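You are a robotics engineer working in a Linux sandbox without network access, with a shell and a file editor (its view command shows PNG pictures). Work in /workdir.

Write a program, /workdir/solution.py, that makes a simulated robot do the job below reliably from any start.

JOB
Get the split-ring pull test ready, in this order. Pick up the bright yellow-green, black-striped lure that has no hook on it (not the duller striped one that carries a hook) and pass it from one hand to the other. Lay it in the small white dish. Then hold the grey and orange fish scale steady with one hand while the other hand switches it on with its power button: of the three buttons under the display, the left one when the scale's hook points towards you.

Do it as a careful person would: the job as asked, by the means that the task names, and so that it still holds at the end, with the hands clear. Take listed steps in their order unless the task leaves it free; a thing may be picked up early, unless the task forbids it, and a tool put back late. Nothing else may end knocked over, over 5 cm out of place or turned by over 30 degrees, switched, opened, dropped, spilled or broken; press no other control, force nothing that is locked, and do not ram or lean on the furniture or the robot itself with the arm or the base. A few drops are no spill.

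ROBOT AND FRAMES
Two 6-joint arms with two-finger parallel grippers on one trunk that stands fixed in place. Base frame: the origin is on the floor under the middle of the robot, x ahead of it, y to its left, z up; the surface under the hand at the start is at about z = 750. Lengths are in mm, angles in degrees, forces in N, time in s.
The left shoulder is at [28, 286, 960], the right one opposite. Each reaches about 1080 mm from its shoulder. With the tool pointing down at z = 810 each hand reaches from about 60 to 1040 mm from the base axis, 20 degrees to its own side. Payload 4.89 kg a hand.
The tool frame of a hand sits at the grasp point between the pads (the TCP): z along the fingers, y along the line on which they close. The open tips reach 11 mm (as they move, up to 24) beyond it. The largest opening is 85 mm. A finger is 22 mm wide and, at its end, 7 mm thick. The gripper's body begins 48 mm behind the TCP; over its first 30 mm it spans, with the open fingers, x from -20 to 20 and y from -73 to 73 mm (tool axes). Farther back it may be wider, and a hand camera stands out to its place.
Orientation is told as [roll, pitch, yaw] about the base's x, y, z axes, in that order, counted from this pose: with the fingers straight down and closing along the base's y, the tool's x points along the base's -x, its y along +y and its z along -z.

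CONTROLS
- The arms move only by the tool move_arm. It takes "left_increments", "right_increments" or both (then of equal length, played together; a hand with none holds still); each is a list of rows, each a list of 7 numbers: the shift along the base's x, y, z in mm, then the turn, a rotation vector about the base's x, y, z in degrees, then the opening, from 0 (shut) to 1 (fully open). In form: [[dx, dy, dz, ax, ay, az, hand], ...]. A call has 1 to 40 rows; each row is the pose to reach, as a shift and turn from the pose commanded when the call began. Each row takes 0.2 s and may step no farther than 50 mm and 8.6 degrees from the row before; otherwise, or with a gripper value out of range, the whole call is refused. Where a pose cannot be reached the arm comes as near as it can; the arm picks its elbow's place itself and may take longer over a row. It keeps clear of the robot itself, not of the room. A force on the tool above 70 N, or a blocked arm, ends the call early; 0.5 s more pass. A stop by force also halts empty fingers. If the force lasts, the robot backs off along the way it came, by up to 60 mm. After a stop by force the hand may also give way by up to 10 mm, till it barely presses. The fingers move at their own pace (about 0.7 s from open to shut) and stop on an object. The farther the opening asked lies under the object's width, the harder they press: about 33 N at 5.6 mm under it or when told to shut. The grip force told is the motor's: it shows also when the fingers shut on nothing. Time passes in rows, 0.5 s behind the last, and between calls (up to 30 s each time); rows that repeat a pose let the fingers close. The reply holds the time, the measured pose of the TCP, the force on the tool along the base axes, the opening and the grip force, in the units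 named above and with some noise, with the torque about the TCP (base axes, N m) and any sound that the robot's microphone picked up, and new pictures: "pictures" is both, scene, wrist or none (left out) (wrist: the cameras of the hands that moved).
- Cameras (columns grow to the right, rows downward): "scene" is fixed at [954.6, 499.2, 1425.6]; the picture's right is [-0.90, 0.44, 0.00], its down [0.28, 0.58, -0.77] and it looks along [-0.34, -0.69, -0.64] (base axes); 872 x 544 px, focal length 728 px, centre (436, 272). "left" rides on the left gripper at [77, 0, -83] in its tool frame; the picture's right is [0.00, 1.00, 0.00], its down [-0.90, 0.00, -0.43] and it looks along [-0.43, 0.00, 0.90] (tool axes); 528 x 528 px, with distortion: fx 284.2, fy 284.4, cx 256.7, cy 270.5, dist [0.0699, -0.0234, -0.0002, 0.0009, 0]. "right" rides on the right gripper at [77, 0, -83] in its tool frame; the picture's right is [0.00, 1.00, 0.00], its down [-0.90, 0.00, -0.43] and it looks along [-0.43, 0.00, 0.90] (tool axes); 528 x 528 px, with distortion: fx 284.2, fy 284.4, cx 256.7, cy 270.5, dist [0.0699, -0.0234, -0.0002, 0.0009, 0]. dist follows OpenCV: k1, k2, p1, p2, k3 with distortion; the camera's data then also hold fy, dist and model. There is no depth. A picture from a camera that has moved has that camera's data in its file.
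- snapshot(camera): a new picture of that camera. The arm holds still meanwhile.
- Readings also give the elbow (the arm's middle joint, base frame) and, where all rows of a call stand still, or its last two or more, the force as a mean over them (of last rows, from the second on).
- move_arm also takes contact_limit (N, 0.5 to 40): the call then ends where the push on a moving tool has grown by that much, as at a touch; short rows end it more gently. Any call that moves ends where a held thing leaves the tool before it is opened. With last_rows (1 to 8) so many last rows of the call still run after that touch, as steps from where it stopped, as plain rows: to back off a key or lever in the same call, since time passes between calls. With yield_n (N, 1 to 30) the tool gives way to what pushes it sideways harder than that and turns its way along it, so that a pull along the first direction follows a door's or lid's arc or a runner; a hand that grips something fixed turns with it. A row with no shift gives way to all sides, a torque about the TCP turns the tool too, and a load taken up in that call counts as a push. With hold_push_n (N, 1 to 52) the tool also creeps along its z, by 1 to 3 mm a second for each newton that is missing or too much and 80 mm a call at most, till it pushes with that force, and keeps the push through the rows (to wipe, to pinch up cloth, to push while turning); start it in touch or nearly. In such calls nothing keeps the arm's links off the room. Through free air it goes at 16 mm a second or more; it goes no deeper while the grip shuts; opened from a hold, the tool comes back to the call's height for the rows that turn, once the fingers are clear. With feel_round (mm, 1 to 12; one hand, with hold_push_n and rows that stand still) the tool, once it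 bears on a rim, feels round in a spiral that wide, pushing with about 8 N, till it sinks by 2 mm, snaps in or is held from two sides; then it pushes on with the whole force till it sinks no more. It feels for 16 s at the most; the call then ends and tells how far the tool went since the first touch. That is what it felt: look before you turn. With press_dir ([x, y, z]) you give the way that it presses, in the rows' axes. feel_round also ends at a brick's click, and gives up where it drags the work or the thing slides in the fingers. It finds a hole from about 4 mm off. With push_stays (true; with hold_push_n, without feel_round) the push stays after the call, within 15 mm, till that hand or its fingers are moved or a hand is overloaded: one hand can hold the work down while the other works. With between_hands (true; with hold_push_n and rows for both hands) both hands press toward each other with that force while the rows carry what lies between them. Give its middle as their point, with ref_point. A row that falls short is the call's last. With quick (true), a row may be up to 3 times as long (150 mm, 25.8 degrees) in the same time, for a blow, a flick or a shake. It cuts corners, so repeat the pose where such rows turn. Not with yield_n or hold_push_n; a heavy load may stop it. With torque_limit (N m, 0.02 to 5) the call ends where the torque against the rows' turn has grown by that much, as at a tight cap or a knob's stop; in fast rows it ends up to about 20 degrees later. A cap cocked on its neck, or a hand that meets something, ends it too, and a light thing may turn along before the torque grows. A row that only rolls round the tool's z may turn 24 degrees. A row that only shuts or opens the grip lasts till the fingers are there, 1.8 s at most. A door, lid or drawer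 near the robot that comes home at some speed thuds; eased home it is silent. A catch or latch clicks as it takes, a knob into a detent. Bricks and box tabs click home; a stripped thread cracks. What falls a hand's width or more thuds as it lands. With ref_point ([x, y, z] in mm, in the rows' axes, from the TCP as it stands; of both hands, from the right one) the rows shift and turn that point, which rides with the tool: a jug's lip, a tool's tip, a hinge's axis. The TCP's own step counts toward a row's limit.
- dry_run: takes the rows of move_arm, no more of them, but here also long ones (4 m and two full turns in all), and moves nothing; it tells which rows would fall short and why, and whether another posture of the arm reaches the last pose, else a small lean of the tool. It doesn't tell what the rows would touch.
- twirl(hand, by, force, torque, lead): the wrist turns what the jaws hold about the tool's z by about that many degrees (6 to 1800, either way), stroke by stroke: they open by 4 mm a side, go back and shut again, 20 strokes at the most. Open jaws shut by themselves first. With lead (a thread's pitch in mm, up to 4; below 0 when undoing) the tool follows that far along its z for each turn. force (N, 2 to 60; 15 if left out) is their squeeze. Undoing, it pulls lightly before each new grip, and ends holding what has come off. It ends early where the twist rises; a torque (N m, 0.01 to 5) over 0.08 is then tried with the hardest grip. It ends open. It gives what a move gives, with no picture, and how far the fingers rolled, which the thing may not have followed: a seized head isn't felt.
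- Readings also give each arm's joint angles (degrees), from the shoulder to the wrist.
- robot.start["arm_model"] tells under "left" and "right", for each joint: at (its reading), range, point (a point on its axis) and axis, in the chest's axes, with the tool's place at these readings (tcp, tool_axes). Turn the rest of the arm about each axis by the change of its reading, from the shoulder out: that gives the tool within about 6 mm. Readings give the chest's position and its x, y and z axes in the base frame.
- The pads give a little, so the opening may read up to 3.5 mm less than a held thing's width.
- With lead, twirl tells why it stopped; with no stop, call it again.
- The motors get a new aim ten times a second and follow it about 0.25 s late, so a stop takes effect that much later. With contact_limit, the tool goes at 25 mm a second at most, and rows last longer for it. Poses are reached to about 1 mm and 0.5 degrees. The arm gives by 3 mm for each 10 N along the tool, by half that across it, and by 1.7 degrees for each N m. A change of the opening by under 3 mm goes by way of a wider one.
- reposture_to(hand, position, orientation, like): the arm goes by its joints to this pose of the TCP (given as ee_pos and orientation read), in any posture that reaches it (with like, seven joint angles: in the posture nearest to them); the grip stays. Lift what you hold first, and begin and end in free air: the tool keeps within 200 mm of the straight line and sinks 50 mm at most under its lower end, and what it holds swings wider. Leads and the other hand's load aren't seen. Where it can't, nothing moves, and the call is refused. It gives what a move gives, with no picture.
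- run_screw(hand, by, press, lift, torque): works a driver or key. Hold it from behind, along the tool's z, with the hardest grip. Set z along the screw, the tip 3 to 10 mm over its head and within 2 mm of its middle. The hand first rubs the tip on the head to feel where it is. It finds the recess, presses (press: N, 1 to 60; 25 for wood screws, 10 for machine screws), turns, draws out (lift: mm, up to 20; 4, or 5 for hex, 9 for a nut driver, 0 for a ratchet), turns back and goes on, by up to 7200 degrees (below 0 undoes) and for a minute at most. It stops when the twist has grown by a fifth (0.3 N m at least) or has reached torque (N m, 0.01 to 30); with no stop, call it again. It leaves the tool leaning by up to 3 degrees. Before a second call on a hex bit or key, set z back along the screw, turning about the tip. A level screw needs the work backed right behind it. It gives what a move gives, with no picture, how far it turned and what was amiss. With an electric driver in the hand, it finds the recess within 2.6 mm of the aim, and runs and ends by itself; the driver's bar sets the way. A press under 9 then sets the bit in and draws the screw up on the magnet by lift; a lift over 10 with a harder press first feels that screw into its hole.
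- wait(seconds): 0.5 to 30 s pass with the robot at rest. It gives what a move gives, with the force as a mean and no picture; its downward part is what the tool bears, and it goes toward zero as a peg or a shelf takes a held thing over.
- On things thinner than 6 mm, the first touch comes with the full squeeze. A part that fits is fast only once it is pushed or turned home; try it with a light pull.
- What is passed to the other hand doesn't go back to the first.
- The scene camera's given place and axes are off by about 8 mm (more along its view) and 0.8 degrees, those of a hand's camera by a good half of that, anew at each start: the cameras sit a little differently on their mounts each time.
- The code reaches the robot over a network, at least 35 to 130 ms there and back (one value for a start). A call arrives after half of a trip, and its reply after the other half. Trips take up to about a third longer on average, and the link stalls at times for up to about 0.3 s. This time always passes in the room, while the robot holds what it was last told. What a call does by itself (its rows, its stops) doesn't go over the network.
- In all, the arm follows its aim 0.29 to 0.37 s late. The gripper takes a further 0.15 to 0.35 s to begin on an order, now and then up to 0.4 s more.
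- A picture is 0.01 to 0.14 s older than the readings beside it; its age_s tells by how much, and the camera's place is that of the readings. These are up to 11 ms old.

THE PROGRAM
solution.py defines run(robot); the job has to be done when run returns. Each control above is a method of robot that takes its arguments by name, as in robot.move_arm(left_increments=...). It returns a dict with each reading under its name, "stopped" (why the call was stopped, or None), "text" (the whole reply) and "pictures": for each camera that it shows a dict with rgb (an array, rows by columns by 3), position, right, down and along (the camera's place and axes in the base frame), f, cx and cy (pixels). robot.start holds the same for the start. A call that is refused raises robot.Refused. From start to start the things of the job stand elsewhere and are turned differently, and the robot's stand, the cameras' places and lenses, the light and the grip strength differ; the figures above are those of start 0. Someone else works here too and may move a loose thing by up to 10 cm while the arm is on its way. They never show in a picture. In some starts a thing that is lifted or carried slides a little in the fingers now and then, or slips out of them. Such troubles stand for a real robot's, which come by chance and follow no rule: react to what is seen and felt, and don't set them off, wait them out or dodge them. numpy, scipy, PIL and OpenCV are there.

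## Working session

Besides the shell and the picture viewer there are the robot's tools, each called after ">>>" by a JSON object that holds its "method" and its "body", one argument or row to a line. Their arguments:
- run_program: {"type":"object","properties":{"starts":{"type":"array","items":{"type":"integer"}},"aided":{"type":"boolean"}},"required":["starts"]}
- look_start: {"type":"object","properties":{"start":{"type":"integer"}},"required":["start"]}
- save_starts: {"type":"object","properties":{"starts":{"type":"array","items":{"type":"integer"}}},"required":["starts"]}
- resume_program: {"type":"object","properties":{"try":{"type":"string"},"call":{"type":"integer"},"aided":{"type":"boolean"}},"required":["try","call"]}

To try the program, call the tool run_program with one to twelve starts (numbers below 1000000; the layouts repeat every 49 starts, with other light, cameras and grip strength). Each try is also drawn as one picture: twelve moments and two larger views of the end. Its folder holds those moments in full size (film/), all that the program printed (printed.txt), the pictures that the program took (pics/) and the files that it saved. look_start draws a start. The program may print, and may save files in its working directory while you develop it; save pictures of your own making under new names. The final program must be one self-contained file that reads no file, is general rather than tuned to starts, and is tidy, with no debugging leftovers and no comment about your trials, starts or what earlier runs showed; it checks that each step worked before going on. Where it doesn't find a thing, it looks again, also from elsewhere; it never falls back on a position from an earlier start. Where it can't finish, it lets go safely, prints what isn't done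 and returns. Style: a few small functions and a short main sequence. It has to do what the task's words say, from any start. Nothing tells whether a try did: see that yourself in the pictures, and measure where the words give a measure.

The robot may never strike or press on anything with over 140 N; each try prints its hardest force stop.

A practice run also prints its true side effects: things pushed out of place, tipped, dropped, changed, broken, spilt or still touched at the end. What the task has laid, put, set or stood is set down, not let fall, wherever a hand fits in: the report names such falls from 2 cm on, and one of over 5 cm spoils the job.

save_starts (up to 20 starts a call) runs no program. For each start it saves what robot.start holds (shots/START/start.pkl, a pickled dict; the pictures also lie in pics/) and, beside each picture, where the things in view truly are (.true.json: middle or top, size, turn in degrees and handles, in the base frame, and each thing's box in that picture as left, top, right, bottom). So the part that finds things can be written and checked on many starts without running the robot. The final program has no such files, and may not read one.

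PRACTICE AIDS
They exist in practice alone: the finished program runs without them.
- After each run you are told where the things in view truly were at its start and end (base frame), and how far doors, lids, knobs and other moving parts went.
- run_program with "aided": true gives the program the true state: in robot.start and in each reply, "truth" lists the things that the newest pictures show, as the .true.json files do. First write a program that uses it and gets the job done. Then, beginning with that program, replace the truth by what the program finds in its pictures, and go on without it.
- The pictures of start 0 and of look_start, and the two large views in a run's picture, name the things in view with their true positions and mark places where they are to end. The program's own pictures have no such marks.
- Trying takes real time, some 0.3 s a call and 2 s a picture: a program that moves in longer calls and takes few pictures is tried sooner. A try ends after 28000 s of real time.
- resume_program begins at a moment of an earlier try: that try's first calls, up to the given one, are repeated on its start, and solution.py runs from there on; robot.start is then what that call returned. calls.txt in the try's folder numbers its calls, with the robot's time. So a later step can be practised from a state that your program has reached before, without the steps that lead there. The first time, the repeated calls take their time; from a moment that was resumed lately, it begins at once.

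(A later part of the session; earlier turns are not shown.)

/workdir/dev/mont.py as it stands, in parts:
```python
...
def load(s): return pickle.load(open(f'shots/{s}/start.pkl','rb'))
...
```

View /workdir/dev/v.png

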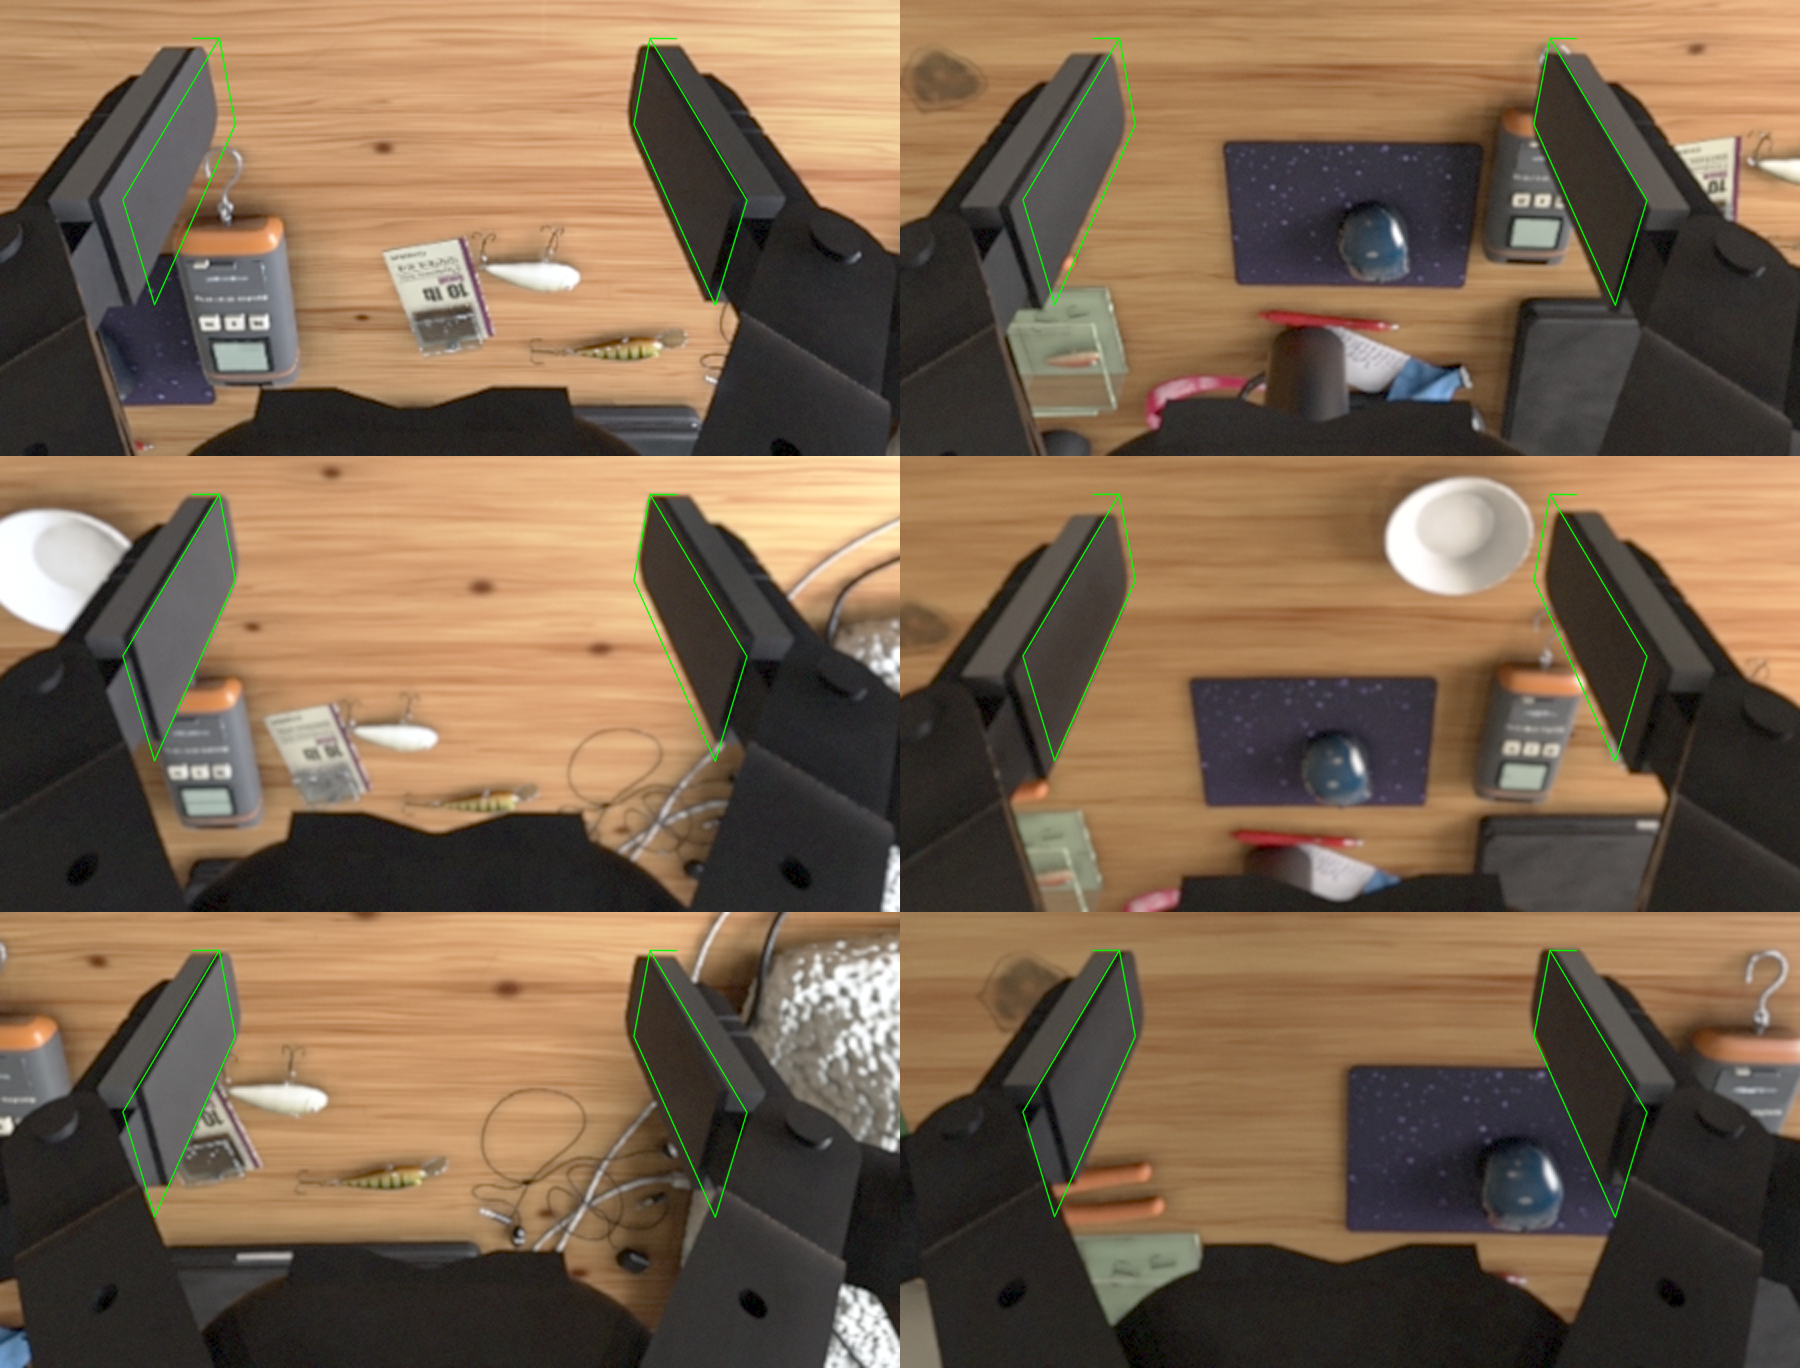

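```bash
cd /workdir; cat > dev/vis.py <<'E'
import cv2
import numpy as np
from scipy.optimize import minimize
from scipy.spatial.transform import Rotation
SIDE = {"left": 1, "right": -1}
DOWN = np.diag([-1.0, 1.0, -1.0])
TABLE=750.
def turn(*v): return Rotation.from_rotvec(v, degrees=True).as_matrix()
MOUNT=np.array([77.,0,-83])
LENS=np.array([[0,1,0],[-.9025,0,-.4306],[-.4306,0,.9025]])
def project(picture, points):
    x, y, z = np.moveaxis((points - picture["position"]) @ np.c_[picture["right"], picture["down"], picture["along"]], -1, 0)
    z = np.maximum(z, 1e-3)
    x, y = x / z, y / z
    k1, k2, p1, p2, k3 = picture.get("dist", np.zeros(5))
    r = np.minimum(x * x + y * y, 2.5)
    gain = 1 + r * (k1 + r * (k2 + r * k3))
    x, y = x * gain + 2 * p1 * x * y + p2 * (r + 2 * x * x), y * gain + 2 * p2 * x * y + p1 * (r + 2 * y * y)
    return picture["cx"] + picture["f"] * x, picture["cy"] + picture.get("fy", picture["f"]) * y
from scipy.ndimage import map_coordinates
def sample(picture, image, points):
    col,row=project(picture,points)
    return map_coordinates(image,[row,col],order=1,mode='nearest')
def finger_edges():
    inner,outer=[],[]
    for side in(-1,1):
        edges=[((11,44,11),(11,48,11),(0,0,1)),((7,42.5,11),(-7,42.5,11),(0,-1,0)),((-11,42.5,7),(-11,42.5,-12),(0,-1,0)),((11,49.5,9),(11,49.5,6),(0,1,0))]
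        for (a,b,n),k in zip(edges,(12,8,10,4)):
            P=np.linspace(a,b,k)*[1,side,1]; n=np.array(n)*[1,side,1]
            inner.append(P-0.9*n); outer.append(P+0.9*n)
    return np.vstack(inner),np.vstack(outer)
def calibrate(picture):
    lens=dict(picture,position=MOUNT,right=LENS[0],down=LENS[1],along=LENS[2])
    red=cv2.GaussianBlur(np.sqrt(picture['rgb'][...,0].astype(np.float32)),(0,0),1)
    inner,outer=finger_edges()
    def score(d):
        d=d[...,None,:]
        return np.clip(sample(lens,red,outer-d)-sample(lens,red,inner-d),-1,8).mean(-1)
    g=np.arange(-10,10.1,0.8); G=np.stack(np.meshgrid(g,g,g),-1).reshape(-1,3)
    d=G[score(G).argmax()]
    r=minimize(lambda d:-score(d),d,method='Nelder-Mead',options=dict(initial_simplex=d+np.r_[np.zeros((1,3)),np.eye(3)*.5],xatol=.02))
    return r.x,-r.fun,lens
if __name__=='__main__':
    import pickle
    np.set_printoptions(precision=2,suppress=True,linewidth=200)
    out=[];ims=[]
    for s in range(49):
        d=pickle.load(open(f'shots/{s}/start.pkl','rb'))
        for h in SIDE:
            x,sc,lens=calibrate(d['pictures'][h]); out.append([*x,sc])
            if (s,h) in [(0,'left'),(1,'right'),(7,'left'),(12,'right'),(24,'left'),(33,'right')]:
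                im=(255*(lens['rgb']/255.)**0.55).astype(np.uint8)[300:440,100:420]; k=3
                im=cv2.resize(im,None,fx=k,fy=k,interpolation=cv2.INTER_CUBIC)
                for P,c in zip(finger_edges(),[(255,0,0),(0,0,255)]):
                    for u,v in zip(*project(lens,P-x)): cv2.circle(im,(int(round((u-99.5)*k-.5)),int(round((v-299.5)*k-.5))),1,c,-1)
                ims.append(im[:,:,::-1])
    out=np.array(out); print(out.mean(0),out.std(0),out.min(0),out.max(0)); print(np.sort(out[:,3])[:12])
    cv2.imwrite('dev/v.png',np.vstack([np.hstack(ims[i:i+2]) for i in(0,2,4)]))
E
time python3 dev/vis.py
```

```text
[0.08 0.22 1.86 3.95] [3.53 2.89 4.86 0.87] [-9.24 -7.02 -7.1   2.07] [ 7.34  7.17 13.55  5.7 ]
[2.07 2.08 2.28 2.33 2.37 2.44 2.52 2.53 2.6  2.85 2.95 2.99]
real	1m10.445s
user	1m2.074s
sys	0m7.691s
```

View /workdir/dev/v.png

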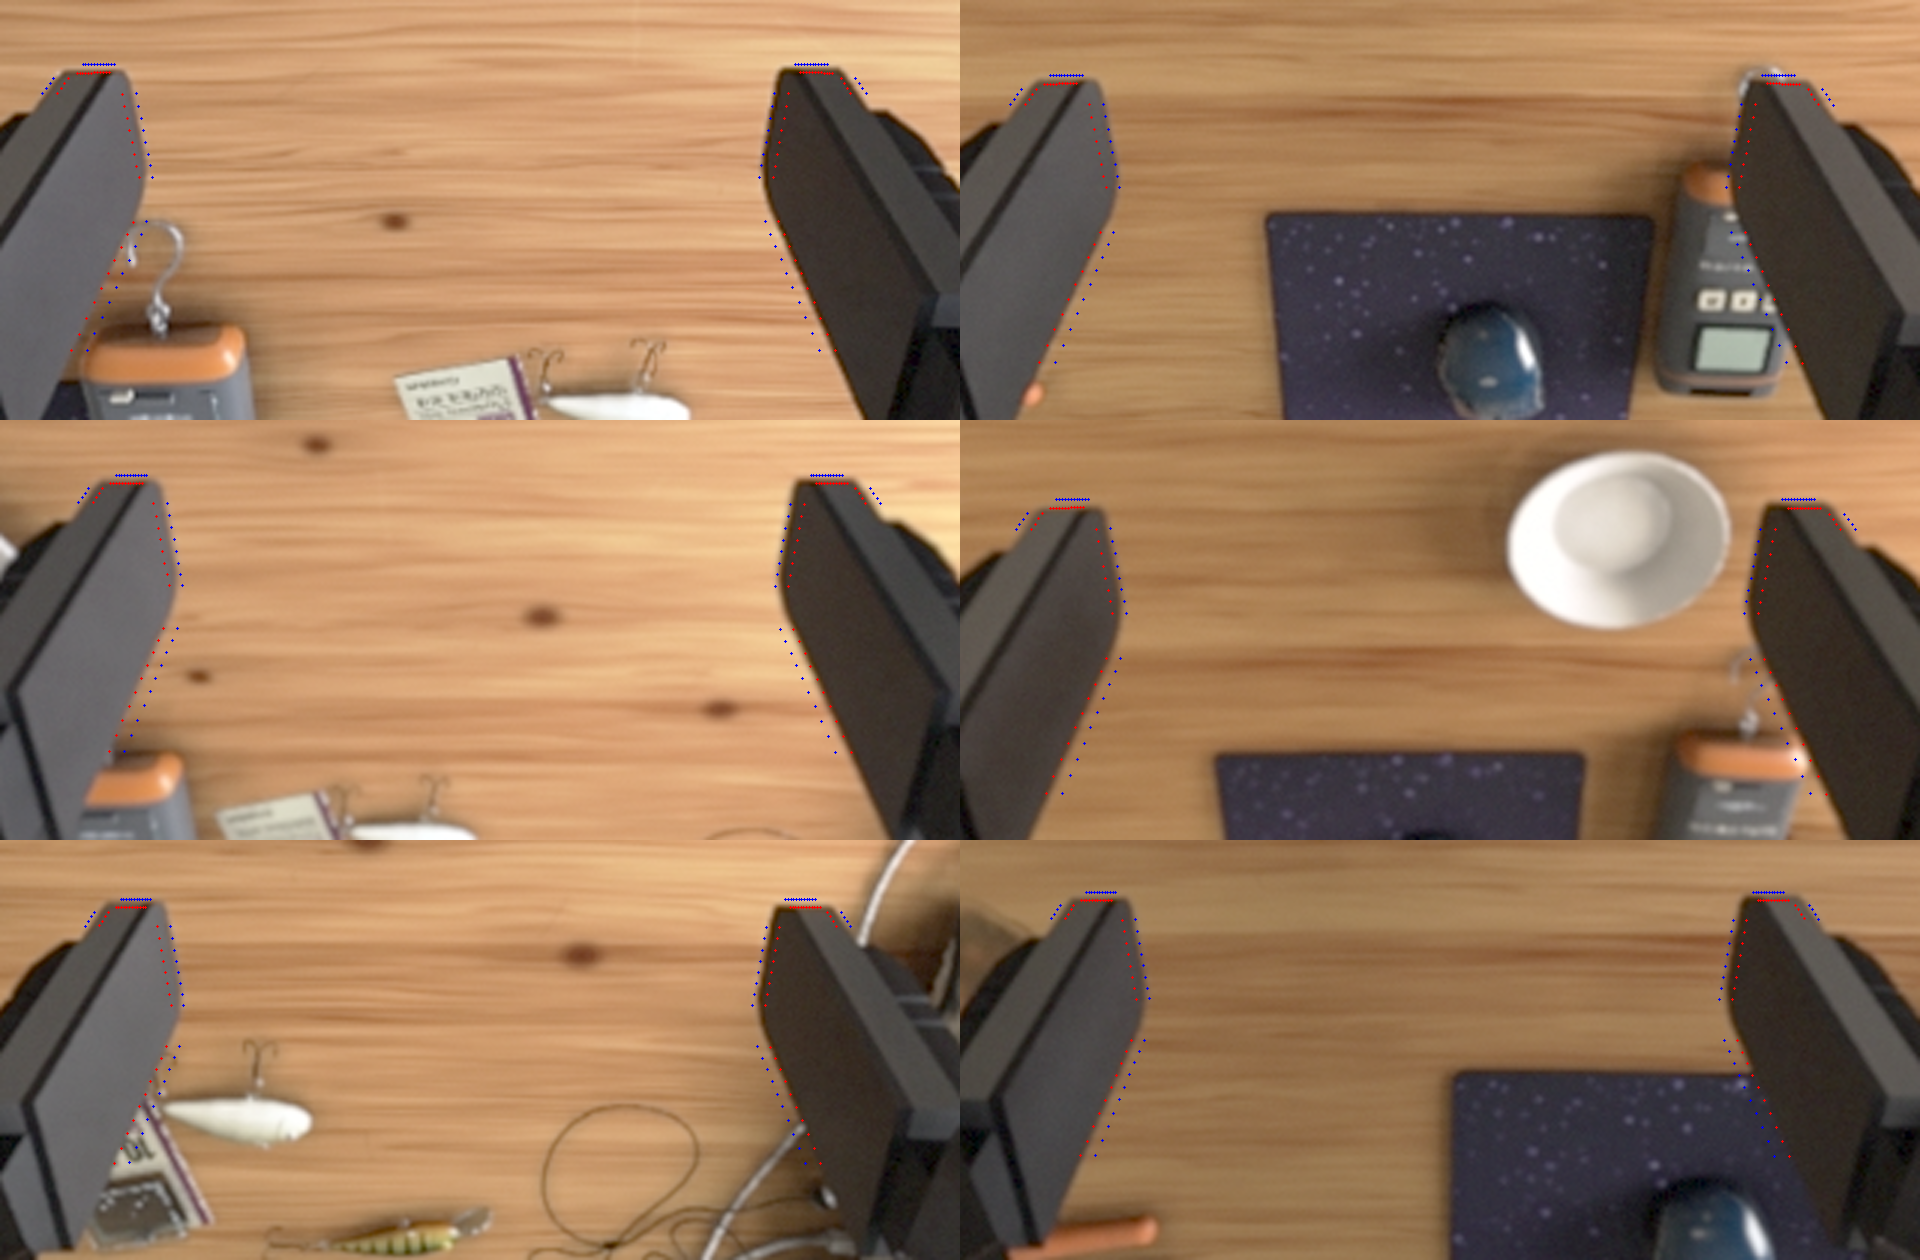

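```bash
cd /workdir; ls -la . dev; cat dev/lib1.py; cat dev/vis.py; cat solution.py | tail -80
```

```text
.:
total 36
drwxr-xr-x  7 agent agent 4096 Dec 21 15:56 .
drwxr-xr-x 22 root  root  4096 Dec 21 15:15 ..
drwxr-xr-x  2 agent agent 4096 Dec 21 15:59 dev
drwxr-xr-x  2 agent agent 4096 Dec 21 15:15 pics
drwxr-xr-x  7 agent agent 4096 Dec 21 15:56 runs
drwxr-xr-x 51 agent agent 4096 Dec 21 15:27 shots
-rw-r--r--  1 agent agent 5533 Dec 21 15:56 solution.py
drwxr-xr-x  3 agent agent 4096 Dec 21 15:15 start0

dev:
total 24900
drwxr-xr-x 2 agent agent    4096 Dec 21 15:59 .
drwxr-xr-x 7 agent agent    4096 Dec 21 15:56 ..
-rw-r--r-- 1 agent agent    1451 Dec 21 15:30 a1.py
-rw-r--r-- 1 agent agent    1110 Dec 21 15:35 a2.py
-rw-r--r-- 1 agent agent     572 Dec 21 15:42 a3.py
-rw-r--r-- 1 agent agent     478 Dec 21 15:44 a4.py
-rw-r--r-- 1 agent agent     904 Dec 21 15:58 a5.py
-rw-r--r-- 1 agent agent    1313 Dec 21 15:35 geo.py
-rw-r--r-- 1 agent agent    3023 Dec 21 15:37 kin.py
-rw-r--r-- 1 agent agent    2027 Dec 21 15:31 lib0.py
-rw-r--r-- 1 agent agent    3600 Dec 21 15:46 lib1.py
-rw-r--r-- 1 agent agent 5021347 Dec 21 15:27 m0.png
-rw-r--r-- 1 agent agent 4770584 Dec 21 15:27 m1.png
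-rw-r--r-- 1 agent agent 4837298 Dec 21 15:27 m2.png
-rw-r--r-- 1 agent agent 4912332 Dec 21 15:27 m3.png
-rw-r--r-- 1 agent agent     509 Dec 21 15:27 mont.py
-rw-r--r-- 1 agent agent    1443 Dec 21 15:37 search.py
-rw-r--r-- 1 agent agent    1158 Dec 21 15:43 search2.py
-rw-r--r-- 1 agent agent    1088 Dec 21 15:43 search3.py
-rw-r--r-- 1 agent agent     756 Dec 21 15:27 summ.py
-rw-r--r-- 1 agent agent     680 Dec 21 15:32 tile.py
-rw-r--r-- 1 agent agent 2083404 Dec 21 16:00 v.png
-rw-r--r-- 1 agent agent 3791187 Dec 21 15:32 v1.png
-rw-r--r-- 1 agent agent    3142 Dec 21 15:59 vis.py
import numpy as np, cv2, pickle
from scipy.spatial.transform import Rotation
np.set_printoptions(precision=1,suppress=True,linewidth=200)
SIDE = {"left": 1, "right": -1}
DOWN = np.diag([-1.0, 1.0, -1.0])
UP = np.array([0.0, 0.0, 1.0])
TABLE=750.
def turn(*v): return Rotation.from_rotvec(v, degrees=True).as_matrix()
def aim(yaw=0.0, tilt=0.0, roll=0.0): return turn(0, 0, yaw) @ turn(0, -tilt, 0) @ DOWN @ turn(0, 0, roll)
def wrap(a): return (a + 180) % 360 - 180
def tip(gap): return np.sqrt(57.15**2 - (gap / 2 - 6)**2) - 32.8
def posture(hand, place, axes):
    side = SIDE[hand]
    wrist = place - 242 * axes[:, 2] - [60, 420 * side, 960]
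    heading = np.arctan2(wrist[1], wrist[0]) + side * np.arcsin(134 / np.hypot(*wrist[:2]))
    hinge = np.array([-np.sin(heading), np.cos(heading), 0])
    link = np.cross(axes[:, 2], hinge); link /= np.linalg.norm(link)
    spare = 817 - np.linalg.norm(wrist - 100 * link + 134 * side * hinge)
    return spare, np.degrees(heading), np.degrees(np.arctan2(-link @ axes[:, 1], -link @ axes[:, 0]))
def swing_and_yaw(hand, place, axes):
    across = np.cross(-UP, axes[:, 2])
    swing = across / max(np.linalg.norm(across), 1e-9) * np.degrees(np.arccos(np.clip(-axes[2, 2], -1, 1)))
    flat = turn(*swing).T @ axes @ DOWN
    _, heading, roll = posture(hand, place, axes)
    return np.r_[swing, heading + roll + wrap(np.degrees(np.arctan2(flat[1, 0], flat[0, 0])) - heading - roll)]
class Rig:
    def __init__(s,robot):
        s.robot=robot; s.state=robot.start; s.opening={h:85. for h in SIDE}; s.log=[]
    def pose(s,h):
        return np.array(s.state[h+'_ee_pos'],float),Rotation.from_euler('xyz',s.state[h+'_orientation'],degrees=True).as_matrix()@DOWN
    def gap(s,h): return s.state[h+'_finger_gap']
    def send(s,tag='',**kw):
        s.state=r=s.robot.move_arm(**kw); s.log.append(r)
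        print('--',tag,'t',r['t'],'stopped',r['stopped'],[ (k,r[k]) for k in r if 'sound' in k or 'hear' in k])
        for h in SIDE:
            if h+'_increments' in kw: print('    ',h,r[h+'_ee_pos'],r[h+'_orientation'],'gap',r[h+'_finger_gap'],r[h+'_gripper_force'],'F',r[h+'_force'],'q',r[h+'_joint angles'])
        return r['stopped']
    def move(s,goals,step=40,tag='',pictures='none',**kw):
        ends={h:(np.r_[s.pose(h)[0],swing_and_yaw(h,*s.pose(h))],np.r_[g[0],swing_and_yaw(h,*g)]) for h,g in goals.items()}
        n=int(max(max(np.linalg.norm((b-a)[:3])/step,(np.linalg.norm((b-a)[3:6])+abs((b-a)[6]))/8) for a,b in ends.values()))+1
        parts=np.array_split(np.arange(1,n+1)/n,(n-1)//40+1)
        for part in parts:
            rows={}
            for h,(a,b) in ends.items():
                p0,R0=s.pose(h)
                rows[h+'_increments']=[[*(w[:3]-p0).tolist(),*Rotation.from_matrix(turn(*w[3:6])@aim(w[6])@R0.T).as_rotvec(degrees=True).tolist(),s.opening[h]/85] for w in a+np.outer(part,b-a)]
            st=s.send(tag,**rows,pictures=pictures if part is parts[-1] else 'none',**kw)
            if st: return st
    def shift(s,h,d,step=40,tag='',pictures='none',**kw):
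        n=int(np.linalg.norm(d)/step)+1
        return s.send(tag,**{h+'_increments':[[*(np.array(d)*(i+1)/n).tolist(),0,0,0,s.opening[h]/85] for i in range(n)]},pictures=pictures,**kw)
    def grip(s,h,g,tag='grip',pictures='none'):
        s.opening[h]=g; return s.send(tag,**{h+'_increments':[[0,0,0,0,0,0,g/85]]*3},pictures=pictures)
    def snap(s,c):
        r=s.robot.snapshot(camera=c); s.log.append(dict(s.state,**r)); return r
    def save(s): pickle.dump(s.log,open('log.pkl','wb'))
def truth(r): return {t['name']:t for t in r['truth']}
import cv2
import numpy as np
from scipy.optimize import minimize
from scipy.spatial.transform import Rotation
SIDE = {"left": 1, "right": -1}
DOWN = np.diag([-1.0, 1.0, -1.0])
TABLE=750.
def turn(*v): return Rotation.from_rotvec(v, degrees=True).as_matrix()
MOUNT=np.array([77.,0,-83])
LENS=np.array([[0,1,0],[-.9025,0,-.4306],[-.4306,0,.9025]])
def project(picture, points):
    x, y, z = np.moveaxis((points - picture["position"]) @ np.c_[picture["right"], picture["down"], picture["along"]], -1, 0)
    z = np.maximum(z, 1e-3)
    x, y = x / z, y / z
    k1, k2, p1, p2, k3 = picture.get("dist", np.zeros(5))
    r = np.minimum(x * x + y * y, 2.5)
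    gain = 1 + r * (k1 + r * (k2 + r * k3))
    x, y = x * gain + 2 * p1 * x * y + p2 * (r + 2 * x * x), y * gain + 2 * p2 * x * y + p1 * (r + 2 * y * y)
    return picture["cx"] + picture["f"] * x, picture["cy"] + picture.get("fy", picture["f"]) * y
from scipy.ndimage import map_coordinates
def sample(picture, image, points):
    col,row=project(picture,points)
    return map_coordinates(image,[row,col],order=1,mode='nearest')
def finger_edges():
    inner,outer=[],[]
    for side in(-1,1):
        edges=[((11,44,11),(11,48,11),(0,0,1)),((7,42.5,11),(-7,42.5,11),(0,-1,0)),((-11,42.5,7),(-11,42.5,-12),(0,-1,0)),((11,49.5,9),(11,49.5,6),(0,1,0))]
        for (a,b,n),k in zip(edges,(12,8,10,4)):
            P=np.linspace(a,b,k)*[1,side,1]; n=np.array(n)*[1,side,1]
            inner.append(P-0.9*n); outer.append(P+0.9*n)
    return np.vstack(inner),np.vstack(outer)
def calibrate(picture):
    lens=dict(picture,position=MOUNT,right=LENS[0],down=LENS[1],along=LENS[2])
    red=cv2.GaussianBlur(np.sqrt(picture['rgb'][...,0].astype(np.float32)),(0,0),1)
    inner,outer=finger_edges()
    def score(d):
        d=d[...,None,:]
        return np.clip(sample(lens,red,outer-d)-sample(lens,red,inner-d),-1,8).mean(-1)
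    g=np.arange(-10,10.1,0.8); G=np.stack(np.meshgrid(g,g,g),-1).reshape(-1,3)
    d=G[score(G).argmax()]
    r=minimize(lambda d:-score(d),d,method='Nelder-Mead',options=dict(initial_simplex=d+np.r_[np.zeros((1,3)),np.eye(3)*.5],xatol=.02))
    return r.x,-r.fun,lens
if __name__=='__main__':
    import pickle
    np.set_printoptions(precision=2,suppress=True,linewidth=200)
    out=[];ims=[]
    for s in range(49):
        d=pickle.load(open(f'shots/{s}/start.pkl','rb'))
        for h in SIDE:
            x,sc,lens=calibrate(d['pictures'][h]); out.append([*x,sc])
            if (s,h) in [(0,'left'),(1,'right'),(7,'left'),(12,'right'),(24,'left'),(33,'right')]:
                im=(255*(lens['rgb']/255.)**0.55).astype(np.uint8)[300:440,100:420]; k=3
                im=cv2.resize(im,None,fx=k,fy=k,interpolation=cv2.INTER_CUBIC)
                for P,c in zip(finger_edges(),[(255,0,0),(0,0,255)]):
                    for u,v in zip(*project(lens,P-x)): cv2.circle(im,(int(round((u-99.5)*k-.5)),int(round((v-299.5)*k-.5))),1,c,-1)
                ims.append(im[:,:,::-1])
    out=np.array(out); print(out.mean(0),out.std(0),out.min(0),out.max(0)); print(np.sort(out[:,3])[:12])
    cv2.imwrite('dev/v.png',np.vstack([np.hstack(ims[i:i+2]) for i in(0,2,4)]))
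def aim(yaw=0.0, tilt=0.0, roll=0.0): return turn(0, 0, yaw) @ turn(0, -tilt, 0) @ DOWN @ turn(0, 0, roll)
def wrap(a): return (a + 180) % 360 - 180
def tip(gap): return np.sqrt(57.15**2 - (gap / 2 - 6)**2) - 32.8
def posture(hand, place, axes):
    side = SIDE[hand]
    wrist = place - 242 * axes[:, 2] - [60, 420 * side, 960]
    heading = np.arctan2(wrist[1], wrist[0]) + side * np.arcsin(134 / np.hypot(*wrist[:2]))
    hinge = np.array([-np.sin(heading), np.cos(heading), 0])
    link = np.cross(axes[:, 2], hinge); link /= np.linalg.norm(link)
    spare = 817 - np.linalg.norm(wrist - 100 * link + 134 * side * hinge)
    return spare, np.degrees(heading), np.degrees(np.arctan2(-link @ axes[:, 1], -link @ axes[:, 0]))
def swing_and_yaw(hand, place, axes):
    across = np.cross(-UP, axes[:, 2])
    swing = across / max(np.linalg.norm(across), 1e-9) * np.degrees(np.arccos(np.clip(-axes[2, 2], -1, 1)))
    flat = turn(*swing).T @ axes @ DOWN
    _, heading, roll = posture(hand, place, axes)
    return np.r_[swing, heading + roll + wrap(np.degrees(np.arctan2(flat[1, 0], flat[0, 0])) - heading - roll)]
class Rig:
    def __init__(s,robot):
        s.robot=robot; s.state=robot.start; s.opening={h:85. for h in SIDE}; s.log=[]
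    def pose(s,h):
        return np.array(s.state[h+'_ee_pos'],float),Rotation.from_euler('xyz',s.state[h+'_orientation'],degrees=True).as_matrix()@DOWN
    def gap(s,h): return s.state[h+'_finger_gap']
    def send(s,tag='',**kw):
        s.state=r=s.robot.move_arm(**kw); s.log.append(r)
        print('--',tag,'t',r['t'],'stopped',r['stopped'],[ (k,r[k]) for k in r if 'hear' in k])
        for h in SIDE:
            if h+'_increments' in kw: print('    ',h,r[h+'_ee_pos'],r[h+'_orientation'],'gap',r[h+'_finger_gap'],r[h+'_gripper_force'],'F',r[h+'_force'],'q',r[h+'_joint angles'])
        return r['stopped']
    def move(s,goals,step=40,tag='',pictures='none',**kw):
        ends={h:(np.r_[s.pose(h)[0],swing_and_yaw(h,*s.pose(h))],np.r_[g[0],swing_and_yaw(h,*g)]) for h,g in goals.items()}
        n=int(max(max(np.linalg.norm((b-a)[:3])/step,(np.linalg.norm((b-a)[3:6])+abs((b-a)[6]))/8) for a,b in ends.values()))+1
        parts=np.array_split(np.arange(1,n+1)/n,(n-1)//40+1)
        for part in parts:
            rows={}
            for h,(a,b) in ends.items():
                p0,R0=s.pose(h)
                rows[h+'_increments']=[[*(w[:3]-p0).tolist(),*Rotation.from_matrix(turn(*w[3:6])@aim(w[6])@R0.T).as_rotvec(degrees=True).tolist(),s.opening[h]/85] for w in a+np.outer(part,b-a)]
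            st=s.send(tag,**rows,pictures=pictures if part is parts[-1] else 'none',**kw)
            if st: return st
    def shift(s,h,d,step=40,tag='',pictures='none',**kw):
        n=int(np.linalg.norm(d)/step)+1
        return s.send(tag,**{h+'_increments':[[*(np.array(d)*(i+1)/n).tolist(),0,0,0,s.opening[h]/85] for i in range(n)]},pictures=pictures,**kw)
    def grip(s,h,g,tag='grip',pictures='none'):
        s.opening[h]=g; return s.send(tag,**{h+'_increments':[[0,0,0,0,0,0,g/85]]*3},pictures=pictures)
    def snap(s,c):
        r=s.robot.snapshot(camera=c); s.log.append(dict(s.state,**r)); return r
    def save(s): pickle.dump(s.log,open('log.pkl','wb'))
def truth(r): return {t['name']:t for t in r['truth']}
def run(robot):
    b=Rig(robot); T=truth(robot.start)
    L=T['lime lure']; C=np.array(L['centre']); head=L['yaw']+180; e=turn(0,0,head)[:,0]
    D=np.array(T['trinket dish']['centre'])
    W=C+3*e; G=W-14*e
    R=aim(head+180)   # tool x towards the head
    b.opening['left']=48
    b.move({'left':(np.r_[G[:2],815],R)},pictures='wrist',tag='over')
    b.move({'left':(np.r_[G[:2],782],R)},contact_limit=5)
    b.shift('left',[0,0,-14],step=2,contact_limit=4,tag='touch')
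    b.shift('left',[0,0,tip(19)-tip(48)+1.2],pictures='wrist')
    b.grip('left',0,pictures='wrist'); print(truth(b.state).get('lime lure'))
    b.shift('left',[0,0,50],pictures='wrist'); print(truth(b.state).get('lime lure'))
    M=np.array([660,-20,900.])
    Rl=aim(-65,80,-90); Rr=Rl@np.diag([1,-1,-1.])
    pl=M-Rl@[0,0,tip(19)-5]; pr=M+Rl@[27,0,0]-Rr@[0,0,tip(19)-8]
    print(posture('left',pl,Rl),posture('right',pr,Rr))
    b.opening['right']=50
    b.move({'left':(pl,Rl),'right':(pr-Rr[:,2]*130,Rr)},pictures='both',tag='present'); print(truth(b.state).get('lime lure'))
    b.move({'right':(pr-Rr[:,2]*40,Rr)},pictures='wrist',tag='near')
    b.move({'right':(pr,Rr)},contact_limit=5,pictures='both',tag='in')
    b.grip('right',0,pictures='both'); print(truth(b.state).get('lime lure'),b.state['left_force'])
    b.grip('left',50,pictures='both'); print(truth(b.state).get('lime lure'))
    b.move({'left':(pl-Rl[:,2]*100,Rl)}); b.snap('right')
    Rd=aim(0)
    b.move({'left':(np.array([600,300,950.]),aim(0)),'right':(np.r_[D[:2],850]+Rd[:,0]*12,Rd)},pictures='both'); print(truth(b.state).get('lime lure'))
    b.shift('right',[0,0,-50]); b.shift('right',[0,0,-35],step=2,contact_limit=2.5,pictures='both'); print(truth(b.state).get('lime lure'))
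    b.shift('right',[0,0,1.5])
    b.grip('right',32,pictures='wrist'); print(truth(b.state).get('lime lure'))
    b.shift('right',[0,0,70],pictures='both'); print(truth(b.state).get('lime lure'))
    b.save()
```

```bash
cd /workdir; cat dev/geo.py dev/kin.py dev/search3.py dev/tile.py; ls runs; cat shots/0/pics/000_scene.true.json | head -80
```

```text
import numpy as np,cv2,json
def loadpic(f):
    p=json.load(open(f+'.json')); p={k:(np.array(v,float) if isinstance(v,list) else v) for k,v in p.items()}
    p['rgb']=cv2.imread(f+'.png')[:,:,::-1].copy(); return p
def project(p,P):
    d=np.asarray(P,float)-p['position']; z=d@p['along']; x=d@p['right']/z; y=d@p['down']/z
    if 'dist' in p:
        k1,k2,p1,p2,k3=p['dist']; r=x*x+y*y; g=1+r*(k1+r*(k2+r*k3))
        x,y=x*g+2*p1*x*y+p2*(r+2*x*x),y*g+p1*(r+2*y*y)+2*p2*x*y
    return np.stack([p['cx']+p['f']*x,p['cy']+p.get('fy',p['f'])*y],-1)
def plan(p,o,eu,ev,ur,vr,res):
    u,v=np.meshgrid(np.arange(*ur,res),np.arange(*vr,res))
    P=np.array(o)+u[...,None]*np.array(eu)+v[...,None]*np.array(ev)
    m=project(p,P).astype(np.float32)
    return cv2.remap(p['rgb'],m[...,0],m[...,1],cv2.INTER_CUBIC)
def grid(im,ur,vr,res,st=10):
    im=im.copy(); o=im.copy()
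    for u in range(int(np.ceil(ur[0]/st))*st,int(ur[1]),st):
        x=int(round((u-ur[0])/res)); cv2.line(o,(x,0),(x,im.shape[0]),(0,255,255),1); cv2.putText(im,str(u),(x+2,12),0,0.4,(255,255,255),1)
    for v in range(int(np.ceil(vr[0]/st))*st,int(vr[1]),st):
        y=int(round((v-vr[0])/res)); cv2.line(o,(0,y),(im.shape[1],y),(0,255,255),1); cv2.putText(im,str(v),(2,y-2),0,0.4,(255,255,255),1)
    return cv2.addWeighted(im,0.7,o,0.3,0)
import numpy as np,pickle,json
from scipy.spatial.transform import Rotation as Rot
DOWN=np.diag([-1.,1,-1])
def rot(axis,deg):
    a=np.array(axis,float); return Rot.from_rotvec(a/np.linalg.norm(a)*np.radians(deg)).as_matrix()
def aim(yaw=0,tilt=0,roll=0):
    return rot([0,0,1],yaw)@rot([0,1,0],-tilt)@DOWN@rot([0,0,1],roll)
SIDE={'left':1,'right':-1}
def arm(h,p,R):
    s=SIDE[h]; base=np.array([60,420*s,960.]); W=p-242*R[:,2]; d=W-base
    psi=np.arctan2(d[1],d[0])+s*np.arcsin(134/np.hypot(d[0],d[1]))
    lift=np.array([-np.sin(psi),np.cos(psi),0]); n=np.cross(R[:,2],lift); sing=np.linalg.norm(n); n/=sing
    w2=W-100*n; w1=w2+s*127*lift
    e=w1+s*7*lift-base; dist=np.linalg.norm(e)
    q7=-s*np.degrees(np.arctan2(n@R[:,1],-n@R[:,0]))
    a=(425**2-392**2+dist**2)/(2*dist); hh=np.sqrt(max(425**2-a*a,0)); eh=e/dist; up=np.cross(eh,lift)
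    elbow=base+a*eh+hh*up
    return dict(spare=817-dist,q7=q7,psi=np.degrees(psi),sing=np.degrees(np.arcsin(min(sing,1))),W=W,w2=w2,w1=w1,n=n,lift=lift,elbow=elbow)
def tipz(g): return 24-13*(g/85)**2.4
def spheres(h,p,R,g):
    S=[]; t=tipz(g)
    def line(a,b,r,n):
        for f in np.linspace(0,1,n): S.append([*(np.array(a)*(1-f)+np.array(b)*f),r])
    ky=62+11*g/85; kz=-63+0*g
    for sg in (-1,1):
        for x in (-7,0,7):
            line([x,sg*(g/2+3.5),t-4],[x,sg*(g/2+3.5),t-10],4.5,2)
        for x in (-5,5): line([x,sg*(g/2+6),t-11],[x,sg*(g/2+8),t-42],7,5)
        for x in (-7,7): line([x,sg*(g/2+22),t-45],[x,sg*(ky-7),kz-12*g/85],8,5)
        for x in (-12,12): line([x,sg*(g/2+10),t-48],[x,sg*14,-72],8,5)
    for y in(-22,0,22): S.append([0,y,-70,22])
    line([0,0,-105],[0,0,-265],40,9)
    for y in(-12,12):
        for z in(-98,-117): S.append([-48,y,z,15])
    S.append([83,0,-97,18]); line([40,0,-125],[70,0,-108],7,3)
    S=np.array(S); S[:,:3]=S[:,:3]@R.T+p
    k=arm(h,p,R); A=[]
    def cap(a,b,r,n):
        for f in np.linspace(0,1,n): A.append([*(a*(1-f)+b*f),r])
    cap(k['W'],k['w2']-25*k['n'],43,5); cap(k['w2'],k['w1']+SIDE[h]*25*k['lift'],43,5); cap(k['w1'],k['elbow'],42,10)
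    return np.vstack([S,A]),k
def clear(A,B):
    return (np.linalg.norm(A[:,None,:3]-B[None,:,:3],axis=2)-A[:,None,3]-B[None,:,3]).min()
def layouts():
    out=[]
    for s in range(49):
        T={}
        for c in ['scene','left','right']:
            for t in json.load(open(f'shots/{s}/pics/000_{c}.true.json'))['things']: T[t['name']]=t
        out.append(T)
    return out
if __name__=='__main__':
    d=pickle.load(open('shots/0/start.pkl','rb')); P=np.array(d['arm_model']['left']['point'])
    print(np.linalg.norm(P[3]-P[1]), np.linalg.norm(P[4]-P[3]), np.sqrt(np.linalg.norm(P[3]-P[1])**2-131**2))
    for r in pickle.load(open('runs/004_start0/log.pkl','rb')):
        for h in SIDE:
            R=Rot.from_euler('xyz',r[h+'_orientation'],degrees=True).as_matrix()@DOWN
            k=arm(h,np.array(r[h+'_ee_pos']),R); print(h,r[h+'_joint angles'],round(k['psi'],1),round(k['q7'],1),round(k['spare'],1),np.round(k['elbow']),r[h+'_elbow'])
import sys; sys.path.insert(0,'dev')
from kin import *
def poses(C,yaw,holder,th,az,tilt,roll,ug=-70,lean=0):
    presser='left' if holder=='right' else 'right'; s=SIDE[presser]
    F=rot([0,0,1],yaw)
    Rh=F@rot([1,0,0],s*lean)@aim(0,th); G=C+F@[ug,0,0]; G[2]=767
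    ph=G-Rh[:,2]*(tipz(66)-6)
    Rp=aim(yaw-s*az,tilt,s*roll); B=C+F@[-6.5,18,0]; B[2]=779
    cs=np.array([[a,b*7,24] for a in(-11,11) for b in(-1,1)])@Rp.T
    return presser,ph,Rh,B-cs[cs[:,2].argmin()],Rp,B
if __name__=='__main__':
  C=np.array([1010,0,764.])
  for holder in['right','left']:
    for roll in (165,150,135,120,105,-30,-45,-60):
        print(holder,'roll',roll,'| rows tilt; az 50..90')
        for tilt in(38,45,52):
            o=[]
            for az in range(50,91,10):
                pr,ph,Rh,pp,Rp,B=poses(C,0,holder,36,az,tilt,roll)
                A,_=spheres(holder,ph,Rh,66); Bs,k=spheres(pr,pp,Rp,0)
                o.append(f"{clear(A,Bs):4.0f}/{k['spare']:4.0f}/{k['q7']:4.0f}")
            print('   ',tilt,*o,'low',round((Bs[:,2]-Bs[:,3])[np.linalg.norm(Bs[:,:3]-B,axis=1)>70].min()))
import sys,cv2,numpy as np,os
def tile(files,cols=3,h=528,out='dev/v.png'):
    ims=[]
    for f in files:
        im=cv2.imread(f) if isinstance(f,str) else f
        im=cv2.resize(im,(int(im.shape[1]*h/im.shape[0]),h),interpolation=cv2.INTER_AREA if h<im.shape[0] else cv2.INTER_CUBIC)
        if isinstance(f,str): cv2.putText(im,os.path.basename(f)[:-4],(5,18),0,0.6,(0,255,255),2)
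        ims.append(im)
    rows=[np.hstack(ims[i:i+cols]) for i in range(0,len(ims),cols)]
    W=max(r.shape[1] for r in rows)
    cv2.imwrite(out,np.vstack([np.pad(r,((0,0),(0,W-r.shape[1]),(0,0))) for r in rows]))
if __name__=='__main__': tile(sys.argv[3:],int(sys.argv[1]),int(sys.argv[2]))
004_start0
005_start0
006_start0
007_start0
008_start0
{"time_s": 0.0, "things": [{"name": "lime lure", "centre": [603.0, 8.0, 756.0], "size": [90.0, 24.0, 13.0], "yaw": -169.0, "tilt": 1, "foot_top_z": [749.0, 763.0], "box": [492, 353, 540, 392]}, {"name": "trinket dish", "centre": [554.0, -232.0, 762.0], "size": [110.0, 110.0, 24.0], "yaw": 150.0, "tilt": 0, "foot_top_z": [750.0, 774.0], "box": [422, 220, 496, 268]}, {"name": "fish scale", "centre": [955.0, 15.0, 764.0], "size": [72.0, 175.0, 29.0], "yaw": -91.0, "tilt": 0, "foot_top_z": [750.0, 779.0], "box": [146, 424, 322, 539]}, {"name": "scale power button", "centre": [949.0, 33.0, 780.0], "moves": "slides", "axis": [0.0, 0.0, -1.0], "now": -0.0, "shut_open": [0.0, 2.0], "box": [236, 472, 251, 487]}, {"name": "scale hook", "centre": [831.0, 17.0, 757.0], "moves": "turns", "axis": [-0.26, 0.0, 0.97], "pivot": [855.0, 16.0, 763.0], "now": -0.1, "shut_open": [-100.0, 100.0], "box": [321, 431, 363, 448]}, {"name": "load stem", "centre": [868.0, 16.0, 764.0], "moves": "slides", "axis": [-1.0, 0.01, 0.0], "now": -0.0, "shut_open": [-1.0, 6.0], "box": [314, 443, 321, 450]}, {"name": "treble hook", "centre": [908.0, 196.0, 757.0], "size": [24.0, 18.0, 16.0], "yaw": 175.0, "tilt": 2, "foot_top_z": [749.0, 765.0]}, {"name": "treble hook", "centre": [900.0, 246.0, 757.0], "size": [24.0, 18.0, 16.0], "yaw": 170.0, "tilt": 2, "foot_top_z": [749.0, 765.0]}, {"name": "battery lid catch", "centre": [886.0, 1.0, 778.0], "moves": "turns", "axis":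 [-0.01, -1.0, 0.0], "pivot": [885.0, 1.0, 771.0], "now": -0.0, "shut_open": [0.0, 30.0]}, {"name": "battery lid", "centre": [900.0, 16.0, 778.0], "handles": [[887.0, 16.0, 782.0]], "moves": "turns", "axis": [0.01, 1.0, 0.0], "pivot": [916.0, 15.0, 779.0], "now": -0.0, "shut_open": [0.0, 120.0], "box": [263, 429, 303, 475]}, {"name": "shad lure", "centre": [934.0, 231.0, 757.0], "size": [77.0, 35.0, 13.0], "yaw": -99.0, "tilt": 0, "foot_top_z": [750.0, 763.0]}, {"name": "scale zero button", "centre": [948.0, 15.0, 780.0], "moves": "slides", "axis": [0.0, 0.0, -1.0], "now": -0.0, "shut_open": [0.0, 2.0], "box": [232, 460, 246, 474]}, {"name": "scale unit button", "centre": [948.0, -2.0, 780.0], "moves": "slides", "axis": [0.0, 0.0, -1.0], "now": -0.0, "shut_open": [0.0, 2.0], "box": [228, 447, 242, 461]}, {"name": "small link pack", "centre": [967.0, 166.0, 754.0], "size": [64.0, 118.0, 9.0], "yaw": -77.0, "tilt": 0, "foot_top_z": [750.0, 759.0]}]}
```

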